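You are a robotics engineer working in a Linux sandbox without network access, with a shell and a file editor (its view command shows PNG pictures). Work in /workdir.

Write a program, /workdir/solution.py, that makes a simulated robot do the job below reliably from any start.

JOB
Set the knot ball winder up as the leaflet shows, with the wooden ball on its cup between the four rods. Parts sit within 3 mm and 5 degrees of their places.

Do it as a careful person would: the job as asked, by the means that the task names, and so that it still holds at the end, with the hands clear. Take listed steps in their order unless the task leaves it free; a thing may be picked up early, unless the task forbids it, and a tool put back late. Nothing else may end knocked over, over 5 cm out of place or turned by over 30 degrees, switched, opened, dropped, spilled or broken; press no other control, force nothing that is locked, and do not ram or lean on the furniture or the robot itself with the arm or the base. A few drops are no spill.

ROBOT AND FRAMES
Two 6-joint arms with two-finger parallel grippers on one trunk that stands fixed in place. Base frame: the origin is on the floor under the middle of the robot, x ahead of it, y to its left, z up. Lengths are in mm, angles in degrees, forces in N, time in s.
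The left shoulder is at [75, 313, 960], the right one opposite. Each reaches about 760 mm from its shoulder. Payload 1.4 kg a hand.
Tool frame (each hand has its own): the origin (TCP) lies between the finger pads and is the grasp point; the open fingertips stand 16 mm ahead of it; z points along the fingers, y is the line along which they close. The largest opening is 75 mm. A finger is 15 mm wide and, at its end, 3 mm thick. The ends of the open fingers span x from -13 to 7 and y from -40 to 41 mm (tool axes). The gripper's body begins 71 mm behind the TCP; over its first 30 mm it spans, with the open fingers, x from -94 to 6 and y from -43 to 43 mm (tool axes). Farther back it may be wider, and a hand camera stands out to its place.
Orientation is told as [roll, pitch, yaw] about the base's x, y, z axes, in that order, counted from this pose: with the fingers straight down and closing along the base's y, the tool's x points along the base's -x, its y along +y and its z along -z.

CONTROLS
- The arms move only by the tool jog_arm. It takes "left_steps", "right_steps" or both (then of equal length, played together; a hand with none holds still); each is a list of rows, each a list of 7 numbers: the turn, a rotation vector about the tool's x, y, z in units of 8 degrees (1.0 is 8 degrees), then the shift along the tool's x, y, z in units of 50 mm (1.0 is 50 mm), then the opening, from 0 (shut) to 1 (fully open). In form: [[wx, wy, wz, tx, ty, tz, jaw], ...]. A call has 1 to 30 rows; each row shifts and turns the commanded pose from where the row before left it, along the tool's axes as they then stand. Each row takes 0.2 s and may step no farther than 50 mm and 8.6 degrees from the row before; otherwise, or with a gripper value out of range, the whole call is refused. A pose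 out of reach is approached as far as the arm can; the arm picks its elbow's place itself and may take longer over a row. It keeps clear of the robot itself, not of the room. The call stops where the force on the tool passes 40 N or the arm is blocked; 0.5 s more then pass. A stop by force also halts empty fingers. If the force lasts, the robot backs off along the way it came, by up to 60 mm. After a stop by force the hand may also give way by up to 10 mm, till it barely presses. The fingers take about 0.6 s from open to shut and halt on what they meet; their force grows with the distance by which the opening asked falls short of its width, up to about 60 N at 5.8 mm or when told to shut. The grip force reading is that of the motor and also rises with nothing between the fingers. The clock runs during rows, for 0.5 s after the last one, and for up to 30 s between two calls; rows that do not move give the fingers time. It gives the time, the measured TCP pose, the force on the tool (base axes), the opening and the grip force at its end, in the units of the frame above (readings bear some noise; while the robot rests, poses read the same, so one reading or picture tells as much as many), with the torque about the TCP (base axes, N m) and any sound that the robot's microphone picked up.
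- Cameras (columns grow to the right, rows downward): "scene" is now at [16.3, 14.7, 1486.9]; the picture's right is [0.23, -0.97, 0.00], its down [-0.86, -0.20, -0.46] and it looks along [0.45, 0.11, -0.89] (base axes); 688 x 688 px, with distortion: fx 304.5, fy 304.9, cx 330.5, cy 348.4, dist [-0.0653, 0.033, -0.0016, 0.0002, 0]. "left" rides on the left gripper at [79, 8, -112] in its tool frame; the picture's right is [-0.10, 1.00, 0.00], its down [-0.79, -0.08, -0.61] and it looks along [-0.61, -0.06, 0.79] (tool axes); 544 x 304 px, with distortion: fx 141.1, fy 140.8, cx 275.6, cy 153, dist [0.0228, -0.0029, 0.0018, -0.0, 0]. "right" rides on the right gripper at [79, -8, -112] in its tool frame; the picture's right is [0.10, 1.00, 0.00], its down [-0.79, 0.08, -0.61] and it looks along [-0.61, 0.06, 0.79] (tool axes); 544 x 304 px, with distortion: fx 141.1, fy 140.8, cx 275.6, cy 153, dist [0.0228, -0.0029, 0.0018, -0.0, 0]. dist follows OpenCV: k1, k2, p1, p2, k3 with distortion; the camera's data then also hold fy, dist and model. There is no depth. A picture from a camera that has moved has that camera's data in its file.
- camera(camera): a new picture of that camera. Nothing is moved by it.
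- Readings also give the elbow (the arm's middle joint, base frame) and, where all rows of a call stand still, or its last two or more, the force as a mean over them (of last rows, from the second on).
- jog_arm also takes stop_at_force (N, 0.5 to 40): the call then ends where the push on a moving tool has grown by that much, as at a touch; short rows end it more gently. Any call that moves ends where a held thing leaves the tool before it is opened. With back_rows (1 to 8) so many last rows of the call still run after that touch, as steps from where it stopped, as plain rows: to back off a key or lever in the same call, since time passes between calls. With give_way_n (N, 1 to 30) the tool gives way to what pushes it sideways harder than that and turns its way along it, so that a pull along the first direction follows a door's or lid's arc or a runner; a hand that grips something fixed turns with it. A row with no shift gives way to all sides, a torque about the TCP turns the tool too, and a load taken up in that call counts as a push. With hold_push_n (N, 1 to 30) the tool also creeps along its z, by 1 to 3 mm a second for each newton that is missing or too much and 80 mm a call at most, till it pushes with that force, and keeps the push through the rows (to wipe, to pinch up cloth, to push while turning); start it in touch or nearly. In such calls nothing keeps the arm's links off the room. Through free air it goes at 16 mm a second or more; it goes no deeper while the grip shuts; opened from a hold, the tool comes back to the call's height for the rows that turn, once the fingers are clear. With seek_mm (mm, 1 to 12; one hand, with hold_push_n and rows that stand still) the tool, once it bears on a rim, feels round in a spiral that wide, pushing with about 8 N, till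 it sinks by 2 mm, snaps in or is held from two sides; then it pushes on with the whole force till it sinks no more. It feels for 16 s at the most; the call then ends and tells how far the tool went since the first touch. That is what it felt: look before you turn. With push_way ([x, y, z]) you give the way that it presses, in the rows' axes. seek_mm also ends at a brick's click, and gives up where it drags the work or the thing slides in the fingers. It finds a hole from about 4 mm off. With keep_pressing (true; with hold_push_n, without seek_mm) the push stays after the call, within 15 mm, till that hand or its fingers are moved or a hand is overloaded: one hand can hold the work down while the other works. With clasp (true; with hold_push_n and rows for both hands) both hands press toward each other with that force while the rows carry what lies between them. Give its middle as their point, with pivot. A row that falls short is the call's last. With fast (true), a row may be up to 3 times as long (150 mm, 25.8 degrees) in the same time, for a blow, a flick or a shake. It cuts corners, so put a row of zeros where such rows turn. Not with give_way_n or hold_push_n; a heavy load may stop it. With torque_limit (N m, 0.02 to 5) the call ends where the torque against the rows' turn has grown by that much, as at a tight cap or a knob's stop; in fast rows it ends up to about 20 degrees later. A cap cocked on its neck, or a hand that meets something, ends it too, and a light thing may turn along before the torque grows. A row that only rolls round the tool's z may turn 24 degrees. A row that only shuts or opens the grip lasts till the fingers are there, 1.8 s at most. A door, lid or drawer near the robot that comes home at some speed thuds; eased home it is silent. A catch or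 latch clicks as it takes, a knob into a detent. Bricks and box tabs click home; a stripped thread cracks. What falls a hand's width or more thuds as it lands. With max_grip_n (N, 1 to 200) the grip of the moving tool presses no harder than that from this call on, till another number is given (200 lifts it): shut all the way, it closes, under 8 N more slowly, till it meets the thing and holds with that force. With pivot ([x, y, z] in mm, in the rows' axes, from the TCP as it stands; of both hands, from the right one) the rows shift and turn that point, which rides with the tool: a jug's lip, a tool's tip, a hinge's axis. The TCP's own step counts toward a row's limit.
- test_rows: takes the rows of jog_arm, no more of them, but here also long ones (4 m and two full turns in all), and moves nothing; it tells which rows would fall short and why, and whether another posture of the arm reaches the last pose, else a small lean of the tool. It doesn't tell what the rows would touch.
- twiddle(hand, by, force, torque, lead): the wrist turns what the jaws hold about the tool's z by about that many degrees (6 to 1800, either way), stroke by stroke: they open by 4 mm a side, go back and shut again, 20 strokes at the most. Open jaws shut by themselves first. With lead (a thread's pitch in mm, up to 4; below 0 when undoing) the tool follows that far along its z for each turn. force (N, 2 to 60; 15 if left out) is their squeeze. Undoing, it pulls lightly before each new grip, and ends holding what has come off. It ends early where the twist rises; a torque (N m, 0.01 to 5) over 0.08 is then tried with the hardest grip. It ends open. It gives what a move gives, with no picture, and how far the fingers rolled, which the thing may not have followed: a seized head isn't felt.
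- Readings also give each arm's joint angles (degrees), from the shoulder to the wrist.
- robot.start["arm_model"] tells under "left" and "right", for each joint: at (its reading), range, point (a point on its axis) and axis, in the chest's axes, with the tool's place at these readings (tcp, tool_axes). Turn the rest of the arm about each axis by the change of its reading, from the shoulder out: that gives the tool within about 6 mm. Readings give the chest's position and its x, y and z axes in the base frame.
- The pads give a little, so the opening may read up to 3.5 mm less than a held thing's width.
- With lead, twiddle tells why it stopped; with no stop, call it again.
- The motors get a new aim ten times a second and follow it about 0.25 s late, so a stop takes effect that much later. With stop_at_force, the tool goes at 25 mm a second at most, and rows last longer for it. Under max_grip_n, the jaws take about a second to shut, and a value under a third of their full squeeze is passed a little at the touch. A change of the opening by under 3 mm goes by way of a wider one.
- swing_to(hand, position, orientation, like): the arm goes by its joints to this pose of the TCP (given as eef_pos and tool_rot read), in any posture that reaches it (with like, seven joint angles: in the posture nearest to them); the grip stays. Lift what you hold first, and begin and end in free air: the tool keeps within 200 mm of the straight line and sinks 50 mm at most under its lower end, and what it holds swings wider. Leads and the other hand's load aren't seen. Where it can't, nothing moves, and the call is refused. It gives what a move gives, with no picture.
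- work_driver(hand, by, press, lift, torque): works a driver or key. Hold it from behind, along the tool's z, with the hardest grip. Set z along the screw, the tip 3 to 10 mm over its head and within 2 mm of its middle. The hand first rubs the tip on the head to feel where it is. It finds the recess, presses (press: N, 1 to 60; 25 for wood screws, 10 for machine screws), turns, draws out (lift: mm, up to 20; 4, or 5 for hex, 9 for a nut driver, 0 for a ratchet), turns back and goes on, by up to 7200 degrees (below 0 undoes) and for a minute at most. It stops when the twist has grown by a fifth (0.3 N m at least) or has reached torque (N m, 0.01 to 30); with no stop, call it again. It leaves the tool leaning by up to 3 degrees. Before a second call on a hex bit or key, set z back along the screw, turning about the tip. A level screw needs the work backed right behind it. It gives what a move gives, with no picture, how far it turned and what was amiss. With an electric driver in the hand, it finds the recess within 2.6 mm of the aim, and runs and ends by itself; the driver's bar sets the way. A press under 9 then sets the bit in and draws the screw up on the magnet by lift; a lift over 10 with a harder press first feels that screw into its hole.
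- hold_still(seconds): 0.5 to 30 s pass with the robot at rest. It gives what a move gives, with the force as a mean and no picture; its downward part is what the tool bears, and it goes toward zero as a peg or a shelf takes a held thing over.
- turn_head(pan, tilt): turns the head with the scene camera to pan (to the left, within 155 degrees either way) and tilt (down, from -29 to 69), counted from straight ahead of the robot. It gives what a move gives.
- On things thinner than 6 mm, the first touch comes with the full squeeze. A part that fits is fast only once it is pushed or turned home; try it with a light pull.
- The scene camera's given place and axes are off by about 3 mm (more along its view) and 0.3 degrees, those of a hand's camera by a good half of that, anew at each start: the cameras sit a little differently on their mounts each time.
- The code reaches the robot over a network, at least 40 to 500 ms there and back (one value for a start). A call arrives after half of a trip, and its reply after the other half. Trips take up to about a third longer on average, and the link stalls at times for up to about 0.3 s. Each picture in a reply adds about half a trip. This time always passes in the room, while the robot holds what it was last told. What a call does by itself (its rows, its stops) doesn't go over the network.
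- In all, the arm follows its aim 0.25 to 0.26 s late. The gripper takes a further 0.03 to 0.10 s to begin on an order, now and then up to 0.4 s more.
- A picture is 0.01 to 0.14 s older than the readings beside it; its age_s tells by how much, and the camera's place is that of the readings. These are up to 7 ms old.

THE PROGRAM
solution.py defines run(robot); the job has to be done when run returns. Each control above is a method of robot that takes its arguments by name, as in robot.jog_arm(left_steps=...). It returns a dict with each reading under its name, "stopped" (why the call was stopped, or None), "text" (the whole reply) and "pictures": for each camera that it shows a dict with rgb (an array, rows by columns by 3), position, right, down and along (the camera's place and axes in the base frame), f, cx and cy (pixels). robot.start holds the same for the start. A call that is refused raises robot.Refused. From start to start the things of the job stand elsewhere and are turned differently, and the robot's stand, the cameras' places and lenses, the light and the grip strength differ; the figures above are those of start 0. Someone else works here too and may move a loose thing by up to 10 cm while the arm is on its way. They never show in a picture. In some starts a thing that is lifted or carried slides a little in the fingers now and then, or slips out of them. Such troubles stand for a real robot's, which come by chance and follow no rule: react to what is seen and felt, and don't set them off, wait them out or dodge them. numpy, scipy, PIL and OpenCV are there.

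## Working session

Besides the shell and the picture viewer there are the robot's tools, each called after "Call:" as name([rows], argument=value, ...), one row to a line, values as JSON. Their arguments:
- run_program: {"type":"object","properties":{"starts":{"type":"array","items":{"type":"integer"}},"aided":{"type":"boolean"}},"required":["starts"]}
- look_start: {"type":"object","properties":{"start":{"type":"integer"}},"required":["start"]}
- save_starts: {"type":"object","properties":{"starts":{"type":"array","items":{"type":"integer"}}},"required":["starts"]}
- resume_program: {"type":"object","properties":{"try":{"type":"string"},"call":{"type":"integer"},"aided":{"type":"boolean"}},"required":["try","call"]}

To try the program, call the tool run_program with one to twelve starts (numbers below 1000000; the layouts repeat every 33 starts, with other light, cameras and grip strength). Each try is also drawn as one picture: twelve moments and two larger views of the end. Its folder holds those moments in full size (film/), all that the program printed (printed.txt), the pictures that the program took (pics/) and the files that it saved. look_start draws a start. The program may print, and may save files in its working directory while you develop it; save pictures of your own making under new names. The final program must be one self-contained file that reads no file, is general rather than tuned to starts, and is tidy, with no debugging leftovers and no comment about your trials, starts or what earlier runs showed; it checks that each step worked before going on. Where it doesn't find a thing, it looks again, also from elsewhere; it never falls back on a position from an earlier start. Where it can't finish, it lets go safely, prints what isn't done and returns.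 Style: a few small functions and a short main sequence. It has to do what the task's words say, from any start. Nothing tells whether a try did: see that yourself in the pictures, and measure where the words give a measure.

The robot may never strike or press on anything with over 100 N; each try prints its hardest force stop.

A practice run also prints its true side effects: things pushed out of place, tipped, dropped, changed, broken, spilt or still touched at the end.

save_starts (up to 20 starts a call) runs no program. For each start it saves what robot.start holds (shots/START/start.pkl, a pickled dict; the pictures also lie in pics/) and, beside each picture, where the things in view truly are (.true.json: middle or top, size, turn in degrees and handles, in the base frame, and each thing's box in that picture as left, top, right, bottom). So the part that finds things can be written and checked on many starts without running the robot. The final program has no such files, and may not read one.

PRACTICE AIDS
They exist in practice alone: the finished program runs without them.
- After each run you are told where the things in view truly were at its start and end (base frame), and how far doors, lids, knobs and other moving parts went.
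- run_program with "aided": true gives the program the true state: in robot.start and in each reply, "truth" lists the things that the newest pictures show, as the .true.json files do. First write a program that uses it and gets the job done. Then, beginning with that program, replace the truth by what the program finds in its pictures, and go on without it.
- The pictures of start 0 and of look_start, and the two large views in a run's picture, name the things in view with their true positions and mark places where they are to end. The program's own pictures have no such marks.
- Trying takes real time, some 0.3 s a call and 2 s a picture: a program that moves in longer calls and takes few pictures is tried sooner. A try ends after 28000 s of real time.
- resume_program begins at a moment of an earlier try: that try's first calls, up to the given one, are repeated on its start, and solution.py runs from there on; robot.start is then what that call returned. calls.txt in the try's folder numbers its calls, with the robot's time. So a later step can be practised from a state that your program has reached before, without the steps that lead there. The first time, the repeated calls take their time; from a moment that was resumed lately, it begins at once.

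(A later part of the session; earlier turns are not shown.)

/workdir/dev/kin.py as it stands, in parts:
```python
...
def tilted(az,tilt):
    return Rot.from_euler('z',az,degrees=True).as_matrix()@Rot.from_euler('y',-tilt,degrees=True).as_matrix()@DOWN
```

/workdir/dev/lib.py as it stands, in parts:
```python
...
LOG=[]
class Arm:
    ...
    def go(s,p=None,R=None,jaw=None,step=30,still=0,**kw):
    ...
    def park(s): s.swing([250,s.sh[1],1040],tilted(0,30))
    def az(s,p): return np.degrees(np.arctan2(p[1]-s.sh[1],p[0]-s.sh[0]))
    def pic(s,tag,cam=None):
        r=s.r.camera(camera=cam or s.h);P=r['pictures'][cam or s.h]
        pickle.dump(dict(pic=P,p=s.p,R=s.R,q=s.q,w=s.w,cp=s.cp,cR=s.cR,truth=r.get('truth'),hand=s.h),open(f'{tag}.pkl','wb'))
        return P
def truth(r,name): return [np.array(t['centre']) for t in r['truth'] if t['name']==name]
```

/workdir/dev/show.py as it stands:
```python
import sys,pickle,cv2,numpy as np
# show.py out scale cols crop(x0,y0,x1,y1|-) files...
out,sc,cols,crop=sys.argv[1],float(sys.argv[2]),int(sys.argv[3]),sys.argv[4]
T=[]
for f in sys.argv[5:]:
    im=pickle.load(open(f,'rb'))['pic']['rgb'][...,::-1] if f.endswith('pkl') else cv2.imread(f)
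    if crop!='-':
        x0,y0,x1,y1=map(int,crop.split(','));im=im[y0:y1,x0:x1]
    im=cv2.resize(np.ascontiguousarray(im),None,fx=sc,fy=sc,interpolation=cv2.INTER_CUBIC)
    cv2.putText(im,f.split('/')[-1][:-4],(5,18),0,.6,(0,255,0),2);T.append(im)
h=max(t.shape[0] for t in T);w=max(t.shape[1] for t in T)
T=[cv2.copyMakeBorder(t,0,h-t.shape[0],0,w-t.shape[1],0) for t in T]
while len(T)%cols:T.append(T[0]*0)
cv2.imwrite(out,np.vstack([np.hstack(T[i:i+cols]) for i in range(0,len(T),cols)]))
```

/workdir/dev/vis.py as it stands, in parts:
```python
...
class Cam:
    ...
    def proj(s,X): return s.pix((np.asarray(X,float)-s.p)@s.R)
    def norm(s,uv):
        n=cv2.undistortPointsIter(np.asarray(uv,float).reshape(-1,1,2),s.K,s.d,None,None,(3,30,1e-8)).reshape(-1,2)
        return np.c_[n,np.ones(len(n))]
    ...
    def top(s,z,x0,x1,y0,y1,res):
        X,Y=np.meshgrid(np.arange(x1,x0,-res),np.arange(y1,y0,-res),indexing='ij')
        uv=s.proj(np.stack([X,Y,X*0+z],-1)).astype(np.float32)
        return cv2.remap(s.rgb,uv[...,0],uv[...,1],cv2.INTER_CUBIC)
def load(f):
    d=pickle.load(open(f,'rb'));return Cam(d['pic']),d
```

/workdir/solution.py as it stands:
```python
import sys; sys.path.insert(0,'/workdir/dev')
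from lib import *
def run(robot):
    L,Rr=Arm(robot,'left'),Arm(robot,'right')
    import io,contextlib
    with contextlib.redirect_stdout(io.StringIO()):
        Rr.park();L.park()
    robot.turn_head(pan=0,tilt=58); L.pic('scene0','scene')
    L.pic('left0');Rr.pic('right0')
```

Call:
run_program(starts=[0,1,2,3,4,5,6,8,9,10,11,12], aided=true)

```text
start 0: the program ran to its end; ended at 6 s after 6 calls; force stops 0; side effects: none; picture: runs/007_start0/film.png
truly, at the start (base frame, mm): winding rod middle [568.0, 234.0, 805.0], turned -90.0 degrees; winding rod middle [569.0, 186.0, 805.0], turned -90.0 degrees; winding rod middle [520.0, 233.0, 805.0], turned -90.0 degrees; winding rod middle [521.0, 185.0, 805.0], turned -90.0 degrees; cup post middle [455.0, 87.0, 761.0], turned 54.0 degrees; wooden ball middle [549.0, -89.0, 759.0], turned 157.0 degrees; keeper plate middle [460.0, -156.0, 753.0], turned 124.0 degrees; cord end fuser cord middle [429.0, 691.0, 760.0]; fuser plunger middle [280.0, 850.0, 886.0], slid to -0.0 (shut 0.0, open 22.0); cord end fuser middle [350.0, 850.0, 813.0], turned 180.0 degrees
truly, at the end (base frame, mm): winding rod middle [568.0, 234.0, 805.0], turned -90.0 degrees; winding rod middle [569.0, 186.0, 805.0], turned -90.0 degrees; winding rod middle [520.0, 233.0, 805.0], turned -90.0 degrees; winding rod middle [521.0, 185.0, 805.0], turned -90.0 degrees; cup post middle [455.0, 87.0, 761.0], turned 54.0 degrees; wooden ball middle [549.0, -89.0, 759.0], turned 157.0 degrees; keeper plate middle [460.0, -156.0, 753.0], turned 124.0 degrees; rod block middle [520.0, 209.0, 751.0], turned -90.0 degrees
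truly, parts that move: fuser plunger slides from 0 (shut) to 22 (open) mm: -0 at the start, -0 to -0 on the way, -0 at the end

start 1: the program ran to its end; ended at 5 s after 6 calls; force stops 0; side effects: none; picture: runs/007_start1/film.png
truly, at the start (base frame, mm): winding rod middle [534.0, 80.0, 805.0], turned -76.0 degrees; winding rod middle [546.0, 33.0, 805.0], turned -76.0 degrees; winding rod middle [488.0, 68.0, 805.0], turned -76.0 degrees; winding rod middle [499.0, 22.0, 805.0], turned -76.0 degrees; cup post middle [546.0, 150.0, 761.0], turned 44.0 degrees; wooden ball middle [423.0, -296.0, 759.0], turned -137.0 degrees; keeper plate middle [412.0, -197.0, 753.0], turned -21.0 degrees; rod block middle [493.0, 45.0, 751.0], turned -76.0 degrees; ball rest middle [555.0, -235.0, 746.0], turned -90.0 degrees
truly, at the end (base frame, mm): winding rod middle [534.0, 80.0, 805.0], turned -76.0 degrees; winding rod middle [546.0, 33.0, 805.0], turned -76.0 degrees; winding rod middle [488.0, 68.0, 805.0], turned -76.0 degrees; winding rod middle [499.0, 22.0, 805.0], turned -76.0 degrees; cup post middle [546.0, 150.0, 761.0], turned 44.0 degrees; wooden ball middle [423.0, -296.0, 759.0], turned -137.0 degrees; keeper plate middle [412.0, -197.0, 753.0], turned -21.0 degrees; cord end fuser plug middle [430.0, 503.0, 830.0], turned 180.0 degrees; ball rest middle [555.0, -235.0, 746.0], turned -90.0 degrees; cord end fuser cord middle [429.0, 591.0, 760.0]

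start 2: the program ran to its end; ended at 4 s after 6 calls; force stops 0; side effects: none; picture: runs/007_start2/film.png
truly, at the start (base frame, mm): winding rod middle [568.0, 154.0, 805.0], turned -84.0 degrees; winding rod middle [572.0, 106.0, 805.0], turned -84.0 degrees; winding rod middle [520.0, 149.0, 805.0], turned -84.0 degrees; winding rod middle [524.0, 101.0, 805.0], turned -84.0 degrees; cup post middle [357.0, 102.0, 761.0], turned -169.0 degrees; wooden ball middle [498.0, -138.0, 759.0], turned -114.0 degrees; keeper plate middle [366.0, -177.0, 753.0], turned 63.0 degrees; rod block middle [522.0, 125.0, 751.0], turned -84.0 degrees; ball rest middle [505.0, -185.0, 746.0], turned -90.0 degrees; leaflet middle [732.0, 71.0, 873.0], turned -89.0 degrees
truly, at the end (base frame, mm): winding rod middle [568.0, 154.0, 805.0], turned -84.0 degrees; winding rod middle [572.0, 106.0, 805.0], turned -84.0 degrees; winding rod middle [520.0, 149.0, 805.0], turned -84.0 degrees; winding rod middle [524.0, 101.0, 805.0], turned -84.0 degrees; cup post middle [357.0, 102.0, 761.0], turned -169.0 degrees; wooden ball middle [498.0, -138.0, 759.0], turned -114.0 degrees; keeper plate middle [366.0, -177.0, 753.0], turned 63.0 degrees; ball rest middle [505.0, -185.0, 746.0], turned -90.0 degrees; rod block middle [522.0, 125.0, 751.0], turned -84.0 degrees

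start 3: the program ran to its end; ended at 6 s after 6 calls; force stops 0; side effects: none; picture: runs/007_start3/film.png
truly, at the start (base frame, mm): winding rod middle [514.0, 194.0, 805.0], turned -118.0 degrees; winding rod middle [491.0, 152.0, 805.0], turned -118.0 degrees; winding rod middle [471.0, 217.0, 805.0], turned -118.0 degrees; winding rod middle [449.0, 174.0, 805.0], turned -118.0 degrees; cup post middle [337.0, 136.0, 761.0], turned -14.0 degrees; wooden ball middle [518.0, -61.0, 759.0], turned 146.0 degrees; keeper plate middle [526.0, 68.0, 753.0], turned -171.0 degrees; rod block middle [460.0, 196.0, 751.0], turned -118.0 degrees; ball rest middle [455.0, -135.0, 746.0], turned -90.0 degrees; leaflet middle [682.0, -87.0, 873.0], turned -88.0 degrees
truly, at the end (base frame, mm): winding rod middle [514.0, 194.0, 805.0], turned -118.0 degrees; winding rod middle [491.0, 152.0, 805.0], turned -118.0 degrees; winding rod middle [471.0, 217.0, 805.0], turned -118.0 degrees; winding rod middle [449.0, 174.0, 805.0], turned -118.0 degrees; cup post middle [337.0, 136.0, 761.0], turned -14.0 degrees; wooden ball middle [518.0, -61.0, 759.0], turned 146.0 degrees; keeper plate middle [526.0, 68.0, 753.0], turned -171.0 degrees; rod block middle [460.0, 196.0, 751.0], turned -118.0 degrees; ball rest middle [455.0, -135.0, 746.0], turned -90.0 degrees

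start 4: the program ran to its end; ended at 7 s after 6 calls; force stops 0; side effects: none; picture: runs/007_start4/film.png
truly, at the start (base frame, mm): winding rod middle [395.0, 309.0, 805.0], turned -70.0 degrees; winding rod middle [411.0, 264.0, 805.0], turned -70.0 degrees; winding rod middle [349.0, 293.0, 805.0], turned -70.0 degrees; winding rod middle [366.0, 248.0, 805.0], turned -70.0 degrees; cup post middle [294.0, 175.0, 761.0], turned -75.0 degrees; wooden ball middle [469.0, -24.0, 759.0], turned 156.0 degrees; keeper plate middle [380.0, -196.0, 753.0], turned -176.0 degrees; rod block middle [358.0, 270.0, 751.0], turned -70.0 degrees; ball rest middle [455.0, -85.0, 746.0], turned -90.0 degrees; cord end fuser cord middle [329.0, 741.0, 760.0]
truly, at the end (base frame, mm): winding rod middle [395.0, 309.0, 805.0], turned -70.0 degrees; winding rod middle [411.0, 264.0, 805.0], turned -70.0 degrees; winding rod middle [349.0, 293.0, 805.0], turned -70.0 degrees; winding rod middle [366.0, 248.0, 805.0], turned -70.0 degrees; cup post middle [294.0, 175.0, 761.0], turned -75.0 degrees; wooden ball middle [469.0, -24.0, 759.0], turned 156.0 degrees; keeper plate middle [380.0, -196.0, 753.0], turned -176.0 degrees; rod block middle [358.0, 270.0, 751.0], turned -70.0 degrees; ball rest middle [455.0, -85.0, 746.0], turned -90.0 degrees

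start 5: the program ran to its end; ended at 6 s after 6 calls; force stops 0; side effects: none; picture: runs/007_start5/film.png
truly, at the start (base frame, mm): winding rod middle [407.0, 181.0, 805.0], turned -59.0 degrees; winding rod middle [431.0, 140.0, 805.0], turned -59.0 degrees; winding rod middle [365.0, 157.0, 805.0], turned -59.0 degrees; winding rod middle [390.0, 115.0, 805.0], turned -59.0 degrees; cup post middle [503.0, 31.0, 761.0], turned 99.0 degrees; wooden ball middle [332.0, -237.0, 759.0], turned -127.0 degrees; keeper plate middle [547.0, -94.0, 753.0], turned 87.0 degrees; rod block middle [378.0, 136.0, 751.0], turned -59.0 degrees; ball rest middle [455.0, -185.0, 746.0], turned -90.0 degrees; cord end fuser plug middle [330.0, 553.0, 830.0], turned 180.0 degrees; leaflet middle [703.0, -55.0, 873.0], turned -93.0 degrees
truly, at the end (base frame, mm): winding rod middle [407.0, 181.0, 805.0], turned -59.0 degrees; winding rod middle [431.0, 140.0, 805.0], turned -59.0 degrees; winding rod middle [365.0, 157.0, 805.0], turned -59.0 degrees; winding rod middle [390.0, 115.0, 805.0], turned -59.0 degrees; cup post middle [503.0, 31.0, 761.0], turned 99.0 degrees; wooden ball middle [332.0, -237.0, 759.0], turned -127.0 degrees; keeper plate middle [547.0, -94.0, 753.0], turned 87.0 degrees; rod block middle [378.0, 136.0, 751.0], turned -59.0 degrees; ball rest middle [455.0, -185.0, 746.0], turned -90.0 degrees; cord end fuser cord middle [329.0, 641.0, 760.0]

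start 6: the program ran to its end; ended at 7 s after 6 calls; force stops 0; side effects: none; picture: runs/007_start6/film.png
truly, at the start (base frame, mm): winding rod middle [518.0, 134.0, 805.0], turned -91.0 degrees; winding rod middle [517.0, 86.0, 805.0], turned -91.0 degrees; winding rod middle [470.0, 134.0, 805.0], turned -91.0 degrees; winding rod middle [469.0, 86.0, 805.0], turned -91.0 degrees; cup post middle [649.0, 163.0, 761.0], turned -20.0 degrees; wooden ball middle [427.0, -206.0, 767.0], turned -71.0 degrees; keeper plate middle [481.0, -364.0, 753.0], turned -103.0 degrees; rod block middle [469.0, 110.0, 751.0], turned -91.0 degrees; ball rest middle [427.0, -206.0, 746.0], turned -71.0 degrees
truly, at the end (base frame, mm): winding rod middle [518.0, 134.0, 805.0], turned -91.0 degrees; winding rod middle [517.0, 86.0, 805.0], turned -91.0 degrees; winding rod middle [470.0, 134.0, 805.0], turned -91.0 degrees; winding rod middle [469.0, 86.0, 805.0], turned -91.0 degrees; cup post middle [649.0, 163.0, 761.0], turned -20.0 degrees; wooden ball middle [427.0, -206.0, 767.0], turned -71.0 degrees; keeper plate middle [481.0, -364.0, 753.0], turned -103.0 degrees; cord end fuser plug middle [430.0, 503.0, 830.0], turned 180.0 degrees; ball rest middle [427.0, -206.0, 746.0], turned -71.0 degrees; rod block middle [469.0, 110.0, 751.0], turned -91.0 degrees; cord end fuser cord middle [429.0, 591.0, 760.0]

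start 8: the program ran to its end; ended at 5 s after 6 calls; force stops 0; side effects: none; picture: runs/007_start8/film.png
truly, at the start (base frame, mm): winding rod middle [487.0, 194.0, 805.0], turned -85.0 degrees; winding rod middle [491.0, 146.0, 805.0], turned -85.0 degrees; winding rod middle [439.0, 190.0, 805.0], turned -85.0 degrees; winding rod middle [443.0, 142.0, 805.0], turned -85.0 degrees; cup post middle [589.0, -17.0, 761.0], turned -180.0 degrees; wooden ball middle [423.0, -180.0, 759.0], turned 103.0 degrees; keeper plate middle [405.0, -279.0, 753.0], turned -161.0 degrees; cord end fuser cord middle [379.0, 641.0, 760.0]; ball rest middle [505.0, -185.0, 746.0], turned -90.0 degrees; fuser plunger middle [230.0, 800.0, 886.0], slid to -0.0 (shut 0.0, open 22.0); rod block middle [441.0, 166.0, 751.0], turned -85.0 degrees; cord end fuser middle [300.0, 800.0, 813.0], turned 180.0 degrees; fuser power key middle [375.0, 830.0, 792.0], slid to -0.0 (shut 0.0, open 2.0)
truly, at the end (base frame, mm): winding rod middle [487.0, 194.0, 805.0], turned -85.0 degrees; winding rod middle [491.0, 146.0, 805.0], turned -85.0 degrees; winding rod middle [439.0, 190.0, 805.0], turned -85.0 degrees; winding rod middle [443.0, 142.0, 805.0], turned -85.0 degrees; cup post middle [589.0, -17.0, 761.0], turned -180.0 degrees; wooden ball middle [423.0, -180.0, 759.0], turned 103.0 degrees; keeper plate middle [405.0, -279.0, 753.0], turned -161.0 degrees; rod block middle [441.0, 166.0, 751.0], turned -85.0 degrees; ball rest middle [505.0, -185.0, 746.0], turned -90.0 degrees
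truly, parts that move: fuser plunger slides from 0 (shut) to 22 (open) mm: -0 at the start, -0 to -0 on the way, -0 at the end; fuser power key slides from 0 (shut) to 2 (open) mm: -0 at the start, -0 to -0 on the way, -0 at the end

start 9: the program ran to its end; ended at 5 s after 6 calls; force stops 0; side effects: none; picture: runs/007_start9/film.png
truly, at the start (base frame, mm): winding rod middle [540.0, 235.0, 805.0], turned -85.0 degrees; winding rod middle [544.0, 188.0, 805.0], turned -85.0 degrees; winding rod middle [492.0, 231.0, 805.0], turned -85.0 degrees; winding rod middle [496.0, 183.0, 805.0], turned -85.0 degrees; cup post middle [593.0, 121.0, 761.0], turned 58.0 degrees; wooden ball middle [541.0, -67.0, 759.0], turned 81.0 degrees; keeper plate middle [536.0, -233.0, 753.0], turned 161.0 degrees; cord end fuser cord middle [429.0, 691.0, 760.0]; ball rest middle [555.0, -135.0, 746.0], turned -90.0 degrees; fuser plunger middle [280.0, 850.0, 886.0], slid to -0.0 (shut 0.0, open 22.0); cord end fuser middle [350.0, 850.0, 813.0], turned 180.0 degrees; rod block middle [494.0, 207.0, 751.0], turned -85.0 degrees
truly, at the end (base frame, mm): winding rod middle [540.0, 235.0, 805.0], turned -85.0 degrees; winding rod middle [544.0, 188.0, 805.0], turned -85.0 degrees; winding rod middle [492.0, 231.0, 805.0], turned -85.0 degrees; winding rod middle [496.0, 183.0, 805.0], turned -85.0 degrees; cup post middle [593.0, 121.0, 761.0], turned 58.0 degrees; wooden ball middle [541.0, -67.0, 759.0], turned 81.0 degrees; keeper plate middle [536.0, -233.0, 753.0], turned 161.0 degrees; rod block middle [494.0, 207.0, 751.0], turned -85.0 degrees
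truly, parts that move: fuser plunger slides from 0 (shut) to 22 (open) mm: -0 at the start, -0 to -0 on the way, -0 at the end

start 10: the program ran to its end; ended at 4 s after 6 calls; force stops 0; side effects: none; picture: runs/007_start10/film.png
truly, at the start (base frame, mm): winding rod middle [516.0, 250.0, 805.0], turned -76.0 degrees; winding rod middle [528.0, 203.0, 805.0], turned -76.0 degrees; winding rod middle [469.0, 238.0, 805.0], turned -76.0 degrees; winding rod middle [481.0, 191.0, 805.0], turned -76.0 degrees; cup post middle [616.0, 79.0, 761.0], turned 62.0 degrees; wooden ball middle [644.0, -9.0, 759.0], turned -57.0 degrees; keeper plate middle [399.0, -241.0, 753.0], turned -140.0 degrees; ball rest middle [555.0, -135.0, 746.0], turned -90.0 degrees; cord end fuser cord middle [429.0, 691.0, 760.0]; rod block middle [475.0, 215.0, 751.0], turned -76.0 degrees; cord end fuser middle [350.0, 850.0, 813.0], turned 180.0 degrees
truly, at the end (base frame, mm): winding rod middle [516.0, 250.0, 805.0], turned -76.0 degrees; winding rod middle [528.0, 203.0, 805.0], turned -76.0 degrees; winding rod middle [469.0, 238.0, 805.0], turned -76.0 degrees; winding rod middle [481.0, 191.0, 805.0], turned -76.0 degrees; cup post middle [616.0, 79.0, 761.0], turned 62.0 degrees; wooden ball middle [644.0, -9.0, 759.0], turned -57.0 degrees; keeper plate middle [399.0, -241.0, 753.0], turned -140.0 degrees; rod block middle [475.0, 215.0, 751.0], turned -76.0 degrees

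start 11: the program ran to its end; ended at 5 s after 6 calls; force stops 0; side effects: none; picture: runs/007_start11/film.png
truly, at the start (base frame, mm): winding rod middle [580.0, 199.0, 805.0], turned -82.0 degrees; winding rod middle [587.0, 152.0, 805.0], turned -82.0 degrees; winding rod middle [532.0, 192.0, 805.0], turned -82.0 degrees; winding rod middle [539.0, 145.0, 805.0], turned -82.0 degrees; cup post middle [522.0, 76.0, 761.0], turned -61.0 degrees; wooden ball middle [538.0, -241.0, 759.0], turned 90.0 degrees; keeper plate middle [489.0, -156.0, 753.0], turned 95.0 degrees; cord end fuser plug middle [480.0, 553.0, 830.0], turned 180.0 degrees; fuser plunger middle [330.0, 800.0, 886.0], slid to -0.0 (shut 0.0, open 22.0); cord end fuser cord middle [479.0, 641.0, 760.0]; ball rest middle [605.0, -185.0, 746.0], turned -90.0 degrees; cord end fuser middle [400.0, 800.0, 813.0], turned 180.0 degrees; rod block middle [536.0, 168.0, 751.0], turned -82.0 degrees; fuser power key middle [475.0, 830.0, 792.0], slid to -0.0 (shut 0.0, open 2.0)
truly, at the end (base frame, mm): winding rod middle [580.0, 199.0, 805.0], turned -82.0 degrees; winding rod middle [587.0, 152.0, 805.0], turned -82.0 degrees; winding rod middle [532.0, 192.0, 805.0], turned -82.0 degrees; winding rod middle [539.0, 145.0, 805.0], turned -82.0 degrees; cup post middle [522.0, 76.0, 761.0], turned -61.0 degrees; wooden ball middle [538.0, -241.0, 759.0], turned 90.0 degrees; keeper plate middle [489.0, -156.0, 753.0], turned 95.0 degrees; rod block middle [536.0, 168.0, 751.0], turned -82.0 degrees
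truly, parts that move: fuser plunger slides from 0 (shut) to 22 (open) mm: -0 at the start, -0 to -0 on the way, -0 at the end; fuser power key slides from 0 (shut) to 2 (open) mm: -0 at the start, -0 to -0 on the way, -0 at the end

start 12: the program ran to its end; ended at 4 s after 6 calls; force stops 0; side effects: none; picture: runs/007_start12/film.png
truly, at the start (base frame, mm): winding rod middle [532.0, 155.0, 805.0], turned -94.0 degrees; winding rod middle [529.0, 107.0, 805.0], turned -94.0 degrees; winding rod middle [484.0, 158.0, 805.0], turned -94.0 degrees; winding rod middle [481.0, 110.0, 805.0], turned -94.0 degrees; cup post middle [356.0, 149.0, 761.0], turned -75.0 degrees; wooden ball middle [538.0, -198.0, 767.0], turned -125.0 degrees; keeper plate middle [417.0, -181.0, 753.0], turned -154.0 degrees; rod block middle [483.0, 134.0, 751.0], turned -94.0 degrees; ball rest middle [538.0, -198.0, 746.0], turned -125.0 degrees; cord end fuser cord middle [379.0, 641.0, 760.0]
truly, at the end (base frame, mm): winding rod middle [532.0, 155.0, 805.0], turned -94.0 degrees; winding rod middle [529.0, 107.0, 805.0], turned -94.0 degrees; winding rod middle [484.0, 158.0, 805.0], turned -94.0 degrees; winding rod middle [481.0, 110.0, 805.0], turned -94.0 degrees; cup post middle [356.0, 149.0, 761.0], turned -75.0 degrees; wooden ball middle [538.0, -198.0, 767.0], turned -125.0 degrees; keeper plate middle [417.0, -181.0, 753.0], turned -154.0 degrees; rod block middle [483.0, 134.0, 751.0], turned -94.0 degrees; ball rest middle [538.0, -198.0, 746.0], turned -125.0 degrees
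```

```bash
cd /workdir
python3 - <<'E'
import sys;sys.path.insert(0,'dev')
from vis import *
T=[]
for s in [0,1,2,3,4,5,6,8,9,10,11,12]:
    c,d=load(f'runs/007_start{s}/scene0.pkl')
    t=c.top(755,150,800,-550,450,2.0)[...,::-1].copy()
    cv2.putText(t,str(s),(5,20),0,.7,(0,0,255),2);T.append(t)
cv2.imwrite('/tmp/a.png',np.vstack([np.hstack(T[i:i+3]) for i in range(0,12,3)]))
E
```

```text
(no output)
```

View /tmp/a.png

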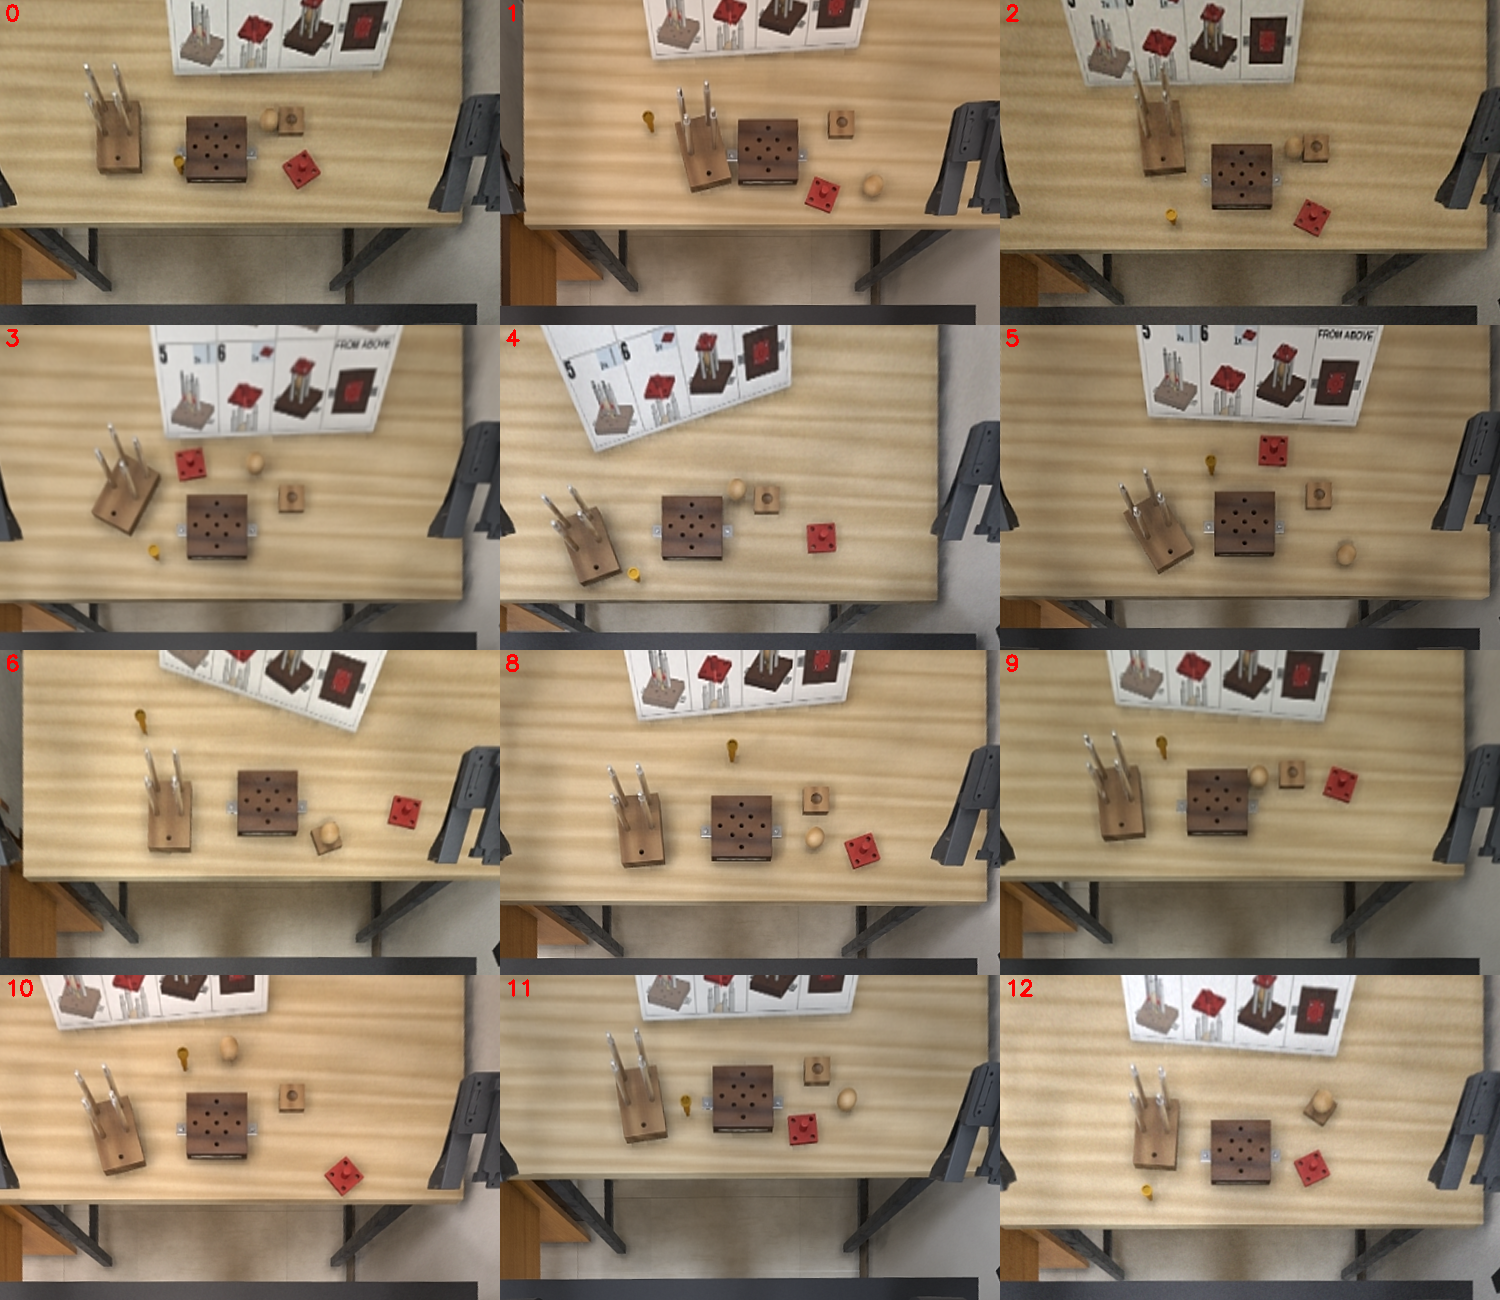

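```bash
cd /workdir; df -h . | tail -1; cat > solution.py <<'E'
import sys; sys.path.insert(0,'/workdir/dev')
from lib import *
import io,contextlib
def run(robot):
  L,Rr=Arm(robot,'left'),Arm(robot,'right')
  with open('out.txt','w') as f, contextlib.redirect_stdout(f):
    Rr.park();L.park()
    robot.turn_head(pan=0,tilt=58); L.pic('scene0','scene')
    rest=truth(robot.start,'ball rest')[0]
    base=np.array([rest[0]-55,rest[1]+150,762.])
    rng=np.random.default_rng(0)
    for a in (Rr,L):
        a.go(base+[-50,0,230],tilted(a.az(base),30))
        n=0
        while n<26:
            p=base+[rng.uniform(-50,70),rng.uniform(-70,30),rng.uniform(70,150) if a is Rr else rng.uniform(120,160)]
            R=tilted(a.az(p)+rng.uniform(-25,25),rng.uniform(12,40))@Rot.from_euler('x',rng.uniform(-10,10),degrees=True).as_matrix()
            try: a.go(p,R)
            except RuntimeError: continue
            a.pic(f'cal_{a.h}{n:02d}');n+=1
            if n>22:
                a.go(p+rng.normal(0,1,3)*[15,15,0]+[0,0,20]); a.go(p)
                a.pic(f'cal_{a.h}{n:02d}');n+=1
        a.go(base+[-50,0,230],tilted(a.az(base),30))
        a.park()
    pickle.dump((robot.start['arm_model'],LOG),open('log.pkl','wb'))
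E
```

```text
/dev/vda        252G  1.6G   80G   2% /
```

Call:
run_program(starts=[7,8,5], aided=true)

```text
start 7: the program ran to its end; ended at 101 s after 118 calls; force stops 0; side effects: none; picture: runs/008_start7/film.png
truly, at the start (base frame, mm): winding rod middle [528.0, 186.0, 805.0], turned -105.0 degrees; winding rod middle [516.0, 140.0, 805.0], turned -105.0 degrees; winding rod middle [482.0, 199.0, 805.0], turned -105.0 degrees; winding rod middle [470.0, 152.0, 805.0], turned -105.0 degrees; cup post middle [353.0, 224.0, 761.0], turned 121.0 degrees; wooden ball middle [499.0, -82.0, 759.0], turned 52.0 degrees; keeper plate middle [408.0, -258.0, 753.0], turned 62.0 degrees; cord end fuser plug middle [330.0, 603.0, 830.0], turned 180.0 degrees; ball rest middle [455.0, -135.0, 746.0], turned -90.0 degrees; cord end fuser cord middle [329.0, 691.0, 760.0]; rod block middle [476.0, 175.0, 751.0], turned -105.0 degrees; cord end fuser middle [250.0, 850.0, 813.0], turned 180.0 degrees; leaflet middle [699.0, -14.0, 873.0], turned -92.0 degrees; fuser power key middle [325.0, 880.0, 792.0], slid to -0.0 (shut 0.0, open 2.0)
truly, at the end (base frame, mm): winding rod middle [528.0, 186.0, 805.0], turned -105.0 degrees; winding rod middle [516.0, 140.0, 805.0], turned -105.0 degrees; winding rod middle [482.0, 199.0, 805.0], turned -105.0 degrees; winding rod middle [470.0, 152.0, 805.0], turned -105.0 degrees; cup post middle [353.0, 224.0, 761.0], turned 121.0 degrees; wooden ball middle [499.0, -82.0, 759.0], turned 52.0 degrees; keeper plate middle [408.0, -258.0, 753.0], turned 62.0 degrees; rod block middle [476.0, 175.0, 751.0], turned -105.0 degrees; ball rest middle [455.0, -135.0, 746.0], turned -90.0 degrees
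truly, parts that move: fuser power key slides from 0 (shut) to 2 (open) mm: -0 at the start, -0 to -0 on the way, -0 at the end

start 8: the program ran to its end; ended at 119 s after 118 calls; force stops 0; side effects: none; picture: runs/008_start8/film.png
truly, at the start (base frame, mm): winding rod middle [487.0, 194.0, 805.0], turned -85.0 degrees; winding rod middle [491.0, 146.0, 805.0], turned -85.0 degrees; winding rod middle [439.0, 190.0, 805.0], turned -85.0 degrees; winding rod middle [443.0, 142.0, 805.0], turned -85.0 degrees; cup post middle [589.0, -17.0, 761.0], turned -180.0 degrees; wooden ball middle [423.0, -180.0, 759.0], turned 103.0 degrees; keeper plate middle [405.0, -279.0, 753.0], turned -161.0 degrees; cord end fuser cord middle [379.0, 641.0, 760.0]; ball rest middle [505.0, -185.0, 746.0], turned -90.0 degrees; fuser plunger middle [230.0, 800.0, 886.0], slid to -0.0 (shut 0.0, open 22.0); rod block middle [441.0, 166.0, 751.0], turned -85.0 degrees; cord end fuser middle [300.0, 800.0, 813.0], turned 180.0 degrees; fuser power key middle [375.0, 830.0, 792.0], slid to -0.0 (shut 0.0, open 2.0)
truly, at the end (base frame, mm): winding rod middle [487.0, 194.0, 805.0], turned -85.0 degrees; winding rod middle [491.0, 146.0, 805.0], turned -85.0 degrees; winding rod middle [439.0, 190.0, 805.0], turned -85.0 degrees; winding rod middle [443.0, 142.0, 805.0], turned -85.0 degrees; cup post middle [589.0, -17.0, 761.0], turned -180.0 degrees; wooden ball middle [423.0, -180.0, 759.0], turned 103.0 degrees; keeper plate middle [405.0, -279.0, 753.0], turned -161.0 degrees; rod block middle [441.0, 166.0, 751.0], turned -85.0 degrees; ball rest middle [505.0, -185.0, 746.0], turned -90.0 degrees
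truly, parts that move: fuser plunger slides from 0 (shut) to 22 (open) mm: -0 at the start, -0 to -0 on the way, -0 at the end; fuser power key slides from 0 (shut) to 2 (open) mm: -0 at the start, -0 to -0 on the way, -0 at the end

start 5: the program ran to its end; ended at 138 s after 118 calls; force stops 0; side effects: none; picture: runs/008_start5/film.png
truly, at the start (base frame, mm): winding rod middle [407.0, 181.0, 805.0], turned -59.0 degrees; winding rod middle [431.0, 140.0, 805.0], turned -59.0 degrees; winding rod middle [365.0, 157.0, 805.0], turned -59.0 degrees; winding rod middle [390.0, 115.0, 805.0], turned -59.0 degrees; cup post middle [503.0, 31.0, 761.0], turned 99.0 degrees; wooden ball middle [332.0, -237.0, 759.0], turned -127.0 degrees; keeper plate middle [547.0, -94.0, 753.0], turned 87.0 degrees; rod block middle [378.0, 136.0, 751.0], turned -59.0 degrees; ball rest middle [455.0, -185.0, 746.0], turned -90.0 degrees; cord end fuser plug middle [330.0, 553.0, 830.0], turned 180.0 degrees; leaflet middle [703.0, -55.0, 873.0], turned -93.0 degrees
truly, at the end (base frame, mm): winding rod middle [407.0, 181.0, 805.0], turned -59.0 degrees; winding rod middle [431.0, 140.0, 805.0], turned -59.0 degrees; winding rod middle [365.0, 157.0, 805.0], turned -59.0 degrees; winding rod middle [390.0, 115.0, 805.0], turned -59.0 degrees; cup post middle [503.0, 31.0, 761.0], turned 99.0 degrees; wooden ball middle [332.0, -237.0, 759.0], turned -127.0 degrees; keeper plate middle [547.0, -94.0, 753.0], turned 87.0 degrees; rod block middle [378.0, 136.0, 751.0], turned -59.0 degrees; ball rest middle [455.0, -185.0, 746.0], turned -90.0 degrees; cord end fuser cord middle [329.0, 641.0, 760.0]
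```

```bash
cd /workdir; cat > dev/edge.py <<'E'
from vis import *
from scipy.ndimage import map_coordinates, gaussian_filter1d
def ring(c,r,n):
    a=np.arange(n)*2*np.pi/n;u=np.c_[np.cos(a),np.sin(a),0*a]
    return np.asarray(c)+r*u, np.c_[-u[:,1],u[:,0],0*a]
def line(a,b,n):
    a,b=np.array(a,float),np.array(b,float);t=(np.arange(n)+.5)/n
    return a+t[:,None]*(b-a),np.tile((b-a)/np.linalg.norm(b-a),(n,1))
def base_model(inner=18.2,outer=42.5,hr=4.5,h=60):
    H=[(0,0)]+[(x*inner,y*inner) for x in(1,-1) for y in(1,-1)]+[(outer,0),(-outer,0),(0,outer),(0,-outer)]
    parts=[ring((x,y,0),hr,12) for x,y in H]
    C=[(h,h,0),(-h,h,0),(-h,-h,0),(h,-h,0)]
    parts+=[line(C[i],C[(i+1)%4],20) for i in range(4)]
    return np.vstack([p[0] for p in parts]),np.vstack([p[1] for p in parts])
def search(c,img,P,T,rng):
    uv=c.proj(P);t=c.proj(P+.05*T)-uv;t/=np.linalg.norm(t,axis=1)[:,None]
    n=np.c_[t[:,1],-t[:,0]]; n*=np.sign(np.sum(n*(c.proj(P+.05*np.cross(T,[0,0,1]))-uv),1))[:,None]
    s=np.arange(-rng-1,rng+1.01,.5)
    g=uv[:,None]+n[:,None]*s[None,:,None]
    prof=map_coordinates(img,[g[...,1],g[...,0]],order=1,cval=np.nan)
    d=gaussian_filter1d(prof,1.2,axis=1,order=1)
    ok=np.isfinite(d).all(1);d=np.nan_to_num(d)
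    i=np.argmax(d[:,2:-2],1)+2;k=np.arange(len(P))
    a,b,e=d[k,i-1],d[k,i],d[k,i+1]
    off=s[i]+.5*np.clip(.5*(a-e)/np.minimum(a-2*b+e,-1e-9),-1,1)
    return uv+n*off[:,None],n,ok&(b>1.0)
from scipy.optimize import least_squares
def fitcam(c,P,T,img):
    for rng in(4,2.5,1.5,1.5):
        m,n,ok=search(c,img,P,T,rng);p0,R0=c.p.copy(),c.R.copy()
        def f(x):
            c.p=p0+x[:3];c.R=Rot.from_rotvec(x[3:]/200).as_matrix()@R0
            return np.sum((c.proj(P[ok])-m[ok])*n[ok],1)
        r=least_squares(f,np.zeros(6),loss='cauchy',f_scale=rng/5);e=f(r.x)
    return e,ok,m,n
def coarse(c,P,T,img):
    g=cv2.GaussianBlur(img,(0,0),1.5);gx=cv2.Sobel(g,-1,1,0)/8;gy=cv2.Sobel(g,-1,0,1)/8
    best=(-1e9,);p0,R0=c.p.copy(),c.R.copy()
    for roll in np.arange(-6,6.1,2):
      for dz in (-10,0,10):
        c.R=R0@Rot.from_euler('z',roll,degrees=True).as_matrix();c.p=p0+R0[:,2]*dz
        uv=c.proj(P);n=c.proj(P+.05*np.cross(T,[0,0,1]))-uv;t=c.proj(P+.05*T)-uv;t/=np.linalg.norm(t,axis=1)[:,None];n-=t*np.sum(n*t,1)[:,None];n/=np.linalg.norm(n,axis=1)[:,None]
        D=np.stack(np.meshgrid(np.arange(-24,25),np.arange(-24,25)),-1).reshape(-1,2)
        q=(uv[None]+D[:,None]).astype('f4')
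        v=cv2.remap(gx,q,None,1)*n[:,0]+cv2.remap(gy,q,None,1)*n[:,1]
        sc=np.tanh(v/4).sum(1);i=sc.argmax()
        if sc[i]>best[0]:best=(sc[i],c.p,c.R,uv+D[i])
    ok=(best[3]>0).all(1)&(best[3]<[544,304]).all(1)
    def f(x):
        c.p=best[1]+x[:3];c.R=Rot.from_rotvec(x[3:]/200).as_matrix()@best[2]
        return np.r_[(c.proj(P[ok])-best[3][ok]).ravel(),x[:3]*.5]
    f(least_squares(f,np.zeros(6)).x)
E
cat > /tmp/cal.py <<'E'
import sys;sys.path.insert(0,'dev')
from edge import *
import glob
out={}
for s,b in((7,(400,15,762)),(8,(450,-35,762)),(5,(400,-35,762))):
    P,T=base_model();P=P+b;tiles=[]
    for f in sorted(glob.glob(f'runs/008_start{s}/cal_*.pkl')):
        c,d=load(f);p0,R0=c.p.copy(),c.R.copy();img=c.rgb.astype('f4').mean(2)
        coarse(c,P,T,img);e,ok,m,n=fitcam(c,P,T,img)
        Rt=c.R@R0.T@d['R'];pt=c.p+c.R@R0.T@(d['p']-p0)
        good=(abs(e)<.5).sum()
        out[f]=dict(Rt=Rt,pt=pt,good=good,camp=c.p,camR=c.R,m=m,n=n,ok=ok,**{k:d[k] for k in('p','R','q','cp','cR','hand')})
        if s==7:print(f[-11:-4],good,'dp',pt-d['p'],'rot(tool)',np.degrees(Rot.from_matrix(d['R'].T@Rt).as_rotvec()),'q',d['q'])
pickle.dump(out,open('/tmp/cal.pkl','wb'))
E
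python3 /tmp/cal.py
```

```text
_left00 168 dp [2.27 7.3  0.3 ] rot(tool) [-0.47  0.83 -2.66] q [46.  28.1 90.4 41.9 88.6  5.5]
_left01 63 dp [ 3.48  6.   -1.11] rot(tool) [ 1.47  1.48 -2.63] q [ 40.   51.8  43.4  62.4  83.2 -20.4]
_left02 167 dp [0.98 6.29 1.64] rot(tool) [ 0.66  1.03 -2.63] q [ 33.6  30.8  81.3  51.3  79.3 -12.5]
_left03 106 dp [4.33 3.82 0.86] rot(tool) [-0.58  1.88 -2.32] q [ 40.1  47.9  54.9  60.5 104.6  26. ]
_left04 68 dp [ 1.45  2.95 -1.41] rot(tool) [-0.2   1.41 -2.14] q [ 36.6  25.3  96.3  22.3 100.4  19.8]
_left05 65 dp [ 3.83  4.84 -1.14] rot(tool) [-0.17  1.91 -2.33] q [ 43.1  37.3  78.7  33.  102.3  10.8]
_left06 144 dp [ 1.67  5.03 -2.02] rot(tool) [ 0.53  0.58 -2.43] q [38.1 30.3 83.8 48.2 91.1  4. ]
_left07 162 dp [3.51 6.73 2.  ] rot(tool) [-0.2   1.48 -2.94] q [42.4 55.  35.4 76.3 85.5  2.1]
_left08 112 dp [ 0.46  5.39 -1.34] rot(tool) [ 0.9   1.07 -2.64] q [ 36.8  35.5  81.6  32.5  87.8 -12.5]
_left09 160 dp [0.79 6.96 0.8 ] rot(tool) [ 0.63  0.94 -2.91] q [ 36.2  33.3  77.7  48.   75.3 -22.4]
_left10 165 dp [2.45 6.11 1.06] rot(tool) [-0.23  0.9  -2.67] q [46.  36.5 76.6 52.5 94.6 11.3]
_left11 56 dp [ 0.8   2.79 -1.89] rot(tool) [-0.16  1.39 -1.8 ] q [ 42.8  31.8  84.   31.2 107.4  14.6]
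_left12 158 dp [ 1.58  7.29 -1.14] rot(tool) [-0.42  1.04 -2.37] q [ 52.3  30.2  84.3  42.  101.5   9.4]
_left13 114 dp [1.89 6.33 0.83] rot(tool) [ 0.18  1.38 -2.74] q [39.  35.3 74.7 43.4 83.  -3.3]
_left14 153 dp [ 2.29  6.12 -2.32] rot(tool) [-0.36  0.37 -2.75] q [ 41.7  21.7 101.6  30.3  85.4  10.8]
_left15 146 dp [-0.43  5.41 -0.06] rot(tool) [ 0.13  1.18 -2.55] q [ 38.8  10.9 112.5  22.6  86.4  -1. ]
_left16 159 dp [0.67 2.84 1.53] rot(tool) [-0.09  1.07 -2.28] q [38.  31.7 85.3 41.5 99.9 17.4]
_left17 87 dp [ 0.88  4.52 -1.87] rot(tool) [ 0.3   1.28 -2.37] q [37.  29.  92.3 22.9 98.1 -0.6]
_left18 117 dp [ 2.33  6.88 -1.73] rot(tool) [ 0.17  1.24 -2.73] q [37.2 23.6 96.1 25.4 91.6 -6. ]
_left19 151 dp [ 1.12  8.09 -0.25] rot(tool) [ 0.25  0.83 -2.68] q [ 45.7  28.   87.7  38.4  92.6 -14.9]
_left20 132 dp [ 0.87  4.97 -0.67] rot(tool) [ 0.15  1.24 -2.59] q [ 33.3  24.7 101.6  18.9  85.5   6.1]
_left21 83 dp [3.33 4.89 0.53] rot(tool) [-0.29  1.66 -2.46] q [38.3 36.2 70.8 46.3 94.8 20.9]
_left22 97 dp [4.   3.35 0.79] rot(tool) [ 0.17  2.27 -2.59] q [36.4 44.2 57.1 57.  88.2  8.4]
_left23 103 dp [3.46 4.06 0.07] rot(tool) [ 0.13  2.23 -2.59] q [36.3 46.4 55.2 58.5 88.3  8.5]
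_left24 157 dp [ 0.95  6.82 -2.7 ] rot(tool) [-0.26  0.72 -2.52] q [ 48.6  21.5 100.5  30.4  96.7  -0.4]
_left25 149 dp [ 1.72  7.66 -0.65] rot(tool) [-0.02  0.84 -2.34] q [ 48.6  19.9 100.5  30.3  96.9  -1.2]
right00 149 dp [  7.22 -14.42  -7.93] rot(tool) [ 1.3   3.86 -1.78] q [ 43.1  31.4 100.3  21.  113.7  26.5]
right01 164 dp [  7.78 -14.9   -7.5 ] rot(tool) [-2.38  3.13  2.33] q [ 35.3  33.3  88.2  30.4  66.  -24.7]
right02 136 dp [  6.52 -14.03 -10.77] rot(tool) [ 0.38  4.41 -0.54] q [ 35.1  24.9 100.3  20.9 101.4  15.3]
right03 146 dp [  8.57 -16.81  -7.44] rot(tool) [ 1.01  4.28 -0.82] q [ 44.4  26.5 107.   18.1 103.7  19.3]
right04 167 dp [  7.52 -15.69  -9.14] rot(tool) [-2.62  3.33  1.27] q [ 36.6  24.9  92.6  32.5  80.2 -21.7]
right05 168 dp [  6.6  -14.45  -6.59] rot(tool) [-1.75  3.85  1.13] q [ 35.3  34.5  92.   28.8  80.2 -12.5]
right06 156 dp [  8.11 -18.9   -9.69] rot(tool) [-0.55  3.76  0.65] q [42.8 33.1 82.7 37.1 88.9  5.3]
right07 166 dp [  7.18 -15.64  -5.07] rot(tool) [-2.14  3.49  0.67] q [ 38.2  35.9  83.   42.1  86.7 -18. ]
right08 148 dp [  9.57 -18.28 -10.94] rot(tool) [0.31 4.43 0.58] q [ 45.7  19.  108.3  16.6  87.7   9. ]
right09 167 dp [  7.35 -14.44  -3.22] rot(tool) [-2.16  3.46  1.29] q [ 34.6  30.8  90.1  43.4  75.9 -18.1]
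right10 150 dp [  8.92 -16.11  -7.96] rot(tool) [-1.44  3.59  0.46] q [39.  31.1 96.9 31.4 92.  -2.9]
right11 166 dp [  9.94 -18.57  -7.4 ] rot(tool) [ 1.42  3.82 -1.12] q [ 52.1  32.2  91.5  31.5 109.4  22.5]
right12 156 dp [  8.4  -17.57  -7.23] rot(tool) [-0.05  4.18 -0.82] q [ 49.1  33.4  87.7  30.9 104.1   7.4]
right13 152 dp [  5.87 -15.44  -7.42] rot(tool) [-0.6   4.08 -0.04] q [38.1 36.8 76.5 39.3 97.3  2.3]
right14 167 dp [ 10.12 -19.89  -4.51] rot(tool) [-2.34  3.5   0.62] q [ 44.6  39.4  71.1  52.9  89.9 -18.8]
right15 139 dp [  9.21 -15.1  -13.33] rot(tool) [-1.71  4.27  0.4 ] q [ 41.2  38.7  93.9   7.4  88.4 -14.1]
right16 164 dp [ 10.04 -20.18  -6.8 ] rot(tool) [-1.99  3.48  1.55] q [ 44.8  32.7  83.   42.8  77.2 -17.4]
right17 158 dp [  6.67 -16.61  -6.44] rot(tool) [-0.88  3.92 -0.41] q [44.3 44.6 71.7 39.2 98.4  0.3]
right18 151 dp [  9.04 -18.12 -10.2 ] rot(tool) [1.34 4.34 0.15] q [ 46.   20.1 108.7  19.   93.   18.8]
right19 114 dp [  6.29 -13.93 -10.19] rot(tool) [ 0.58  4.31 -0.02] q [38.1 24.7 95.8 22.5 93.8 17.7]
right20 160 dp [  9.21 -19.15  -5.64] rot(tool) [-1.34  3.67  1.08] q [38.6 29.8 82.3 48.5 83.3 -4.5]
right21 154 dp [  5.64 -13.56  -8.04] rot(tool) [-0.06  4.12 -0.08] q [35.6 34.5 91.5 25.7 96.1 10.4]
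right22 156 dp [  8.34 -16.94 -11.35] rot(tool) [-0.06  4.33  0.16] q [39.2 33.4 95.9 17.6 96.2  5.3]
right23 154 dp [  6.74 -14.91 -11.39] rot(tool) [-0.35  4.22 -0.09] q [39.7 33.7 95.7 17.7 96.2  5.4]
right24 154 dp [  8.16 -15.4  -12.03] rot(tool) [-0.33  4.24  0.96] q [ 39.7  32.6 101.3   9.3  82.4   2. ]
right25 150 dp [ 10.19 -17.14 -11.18] rot(tool) [-0.18  4.25  1.21] q [ 39.2  31.  101.2   9.1  81.9   1.5]
```

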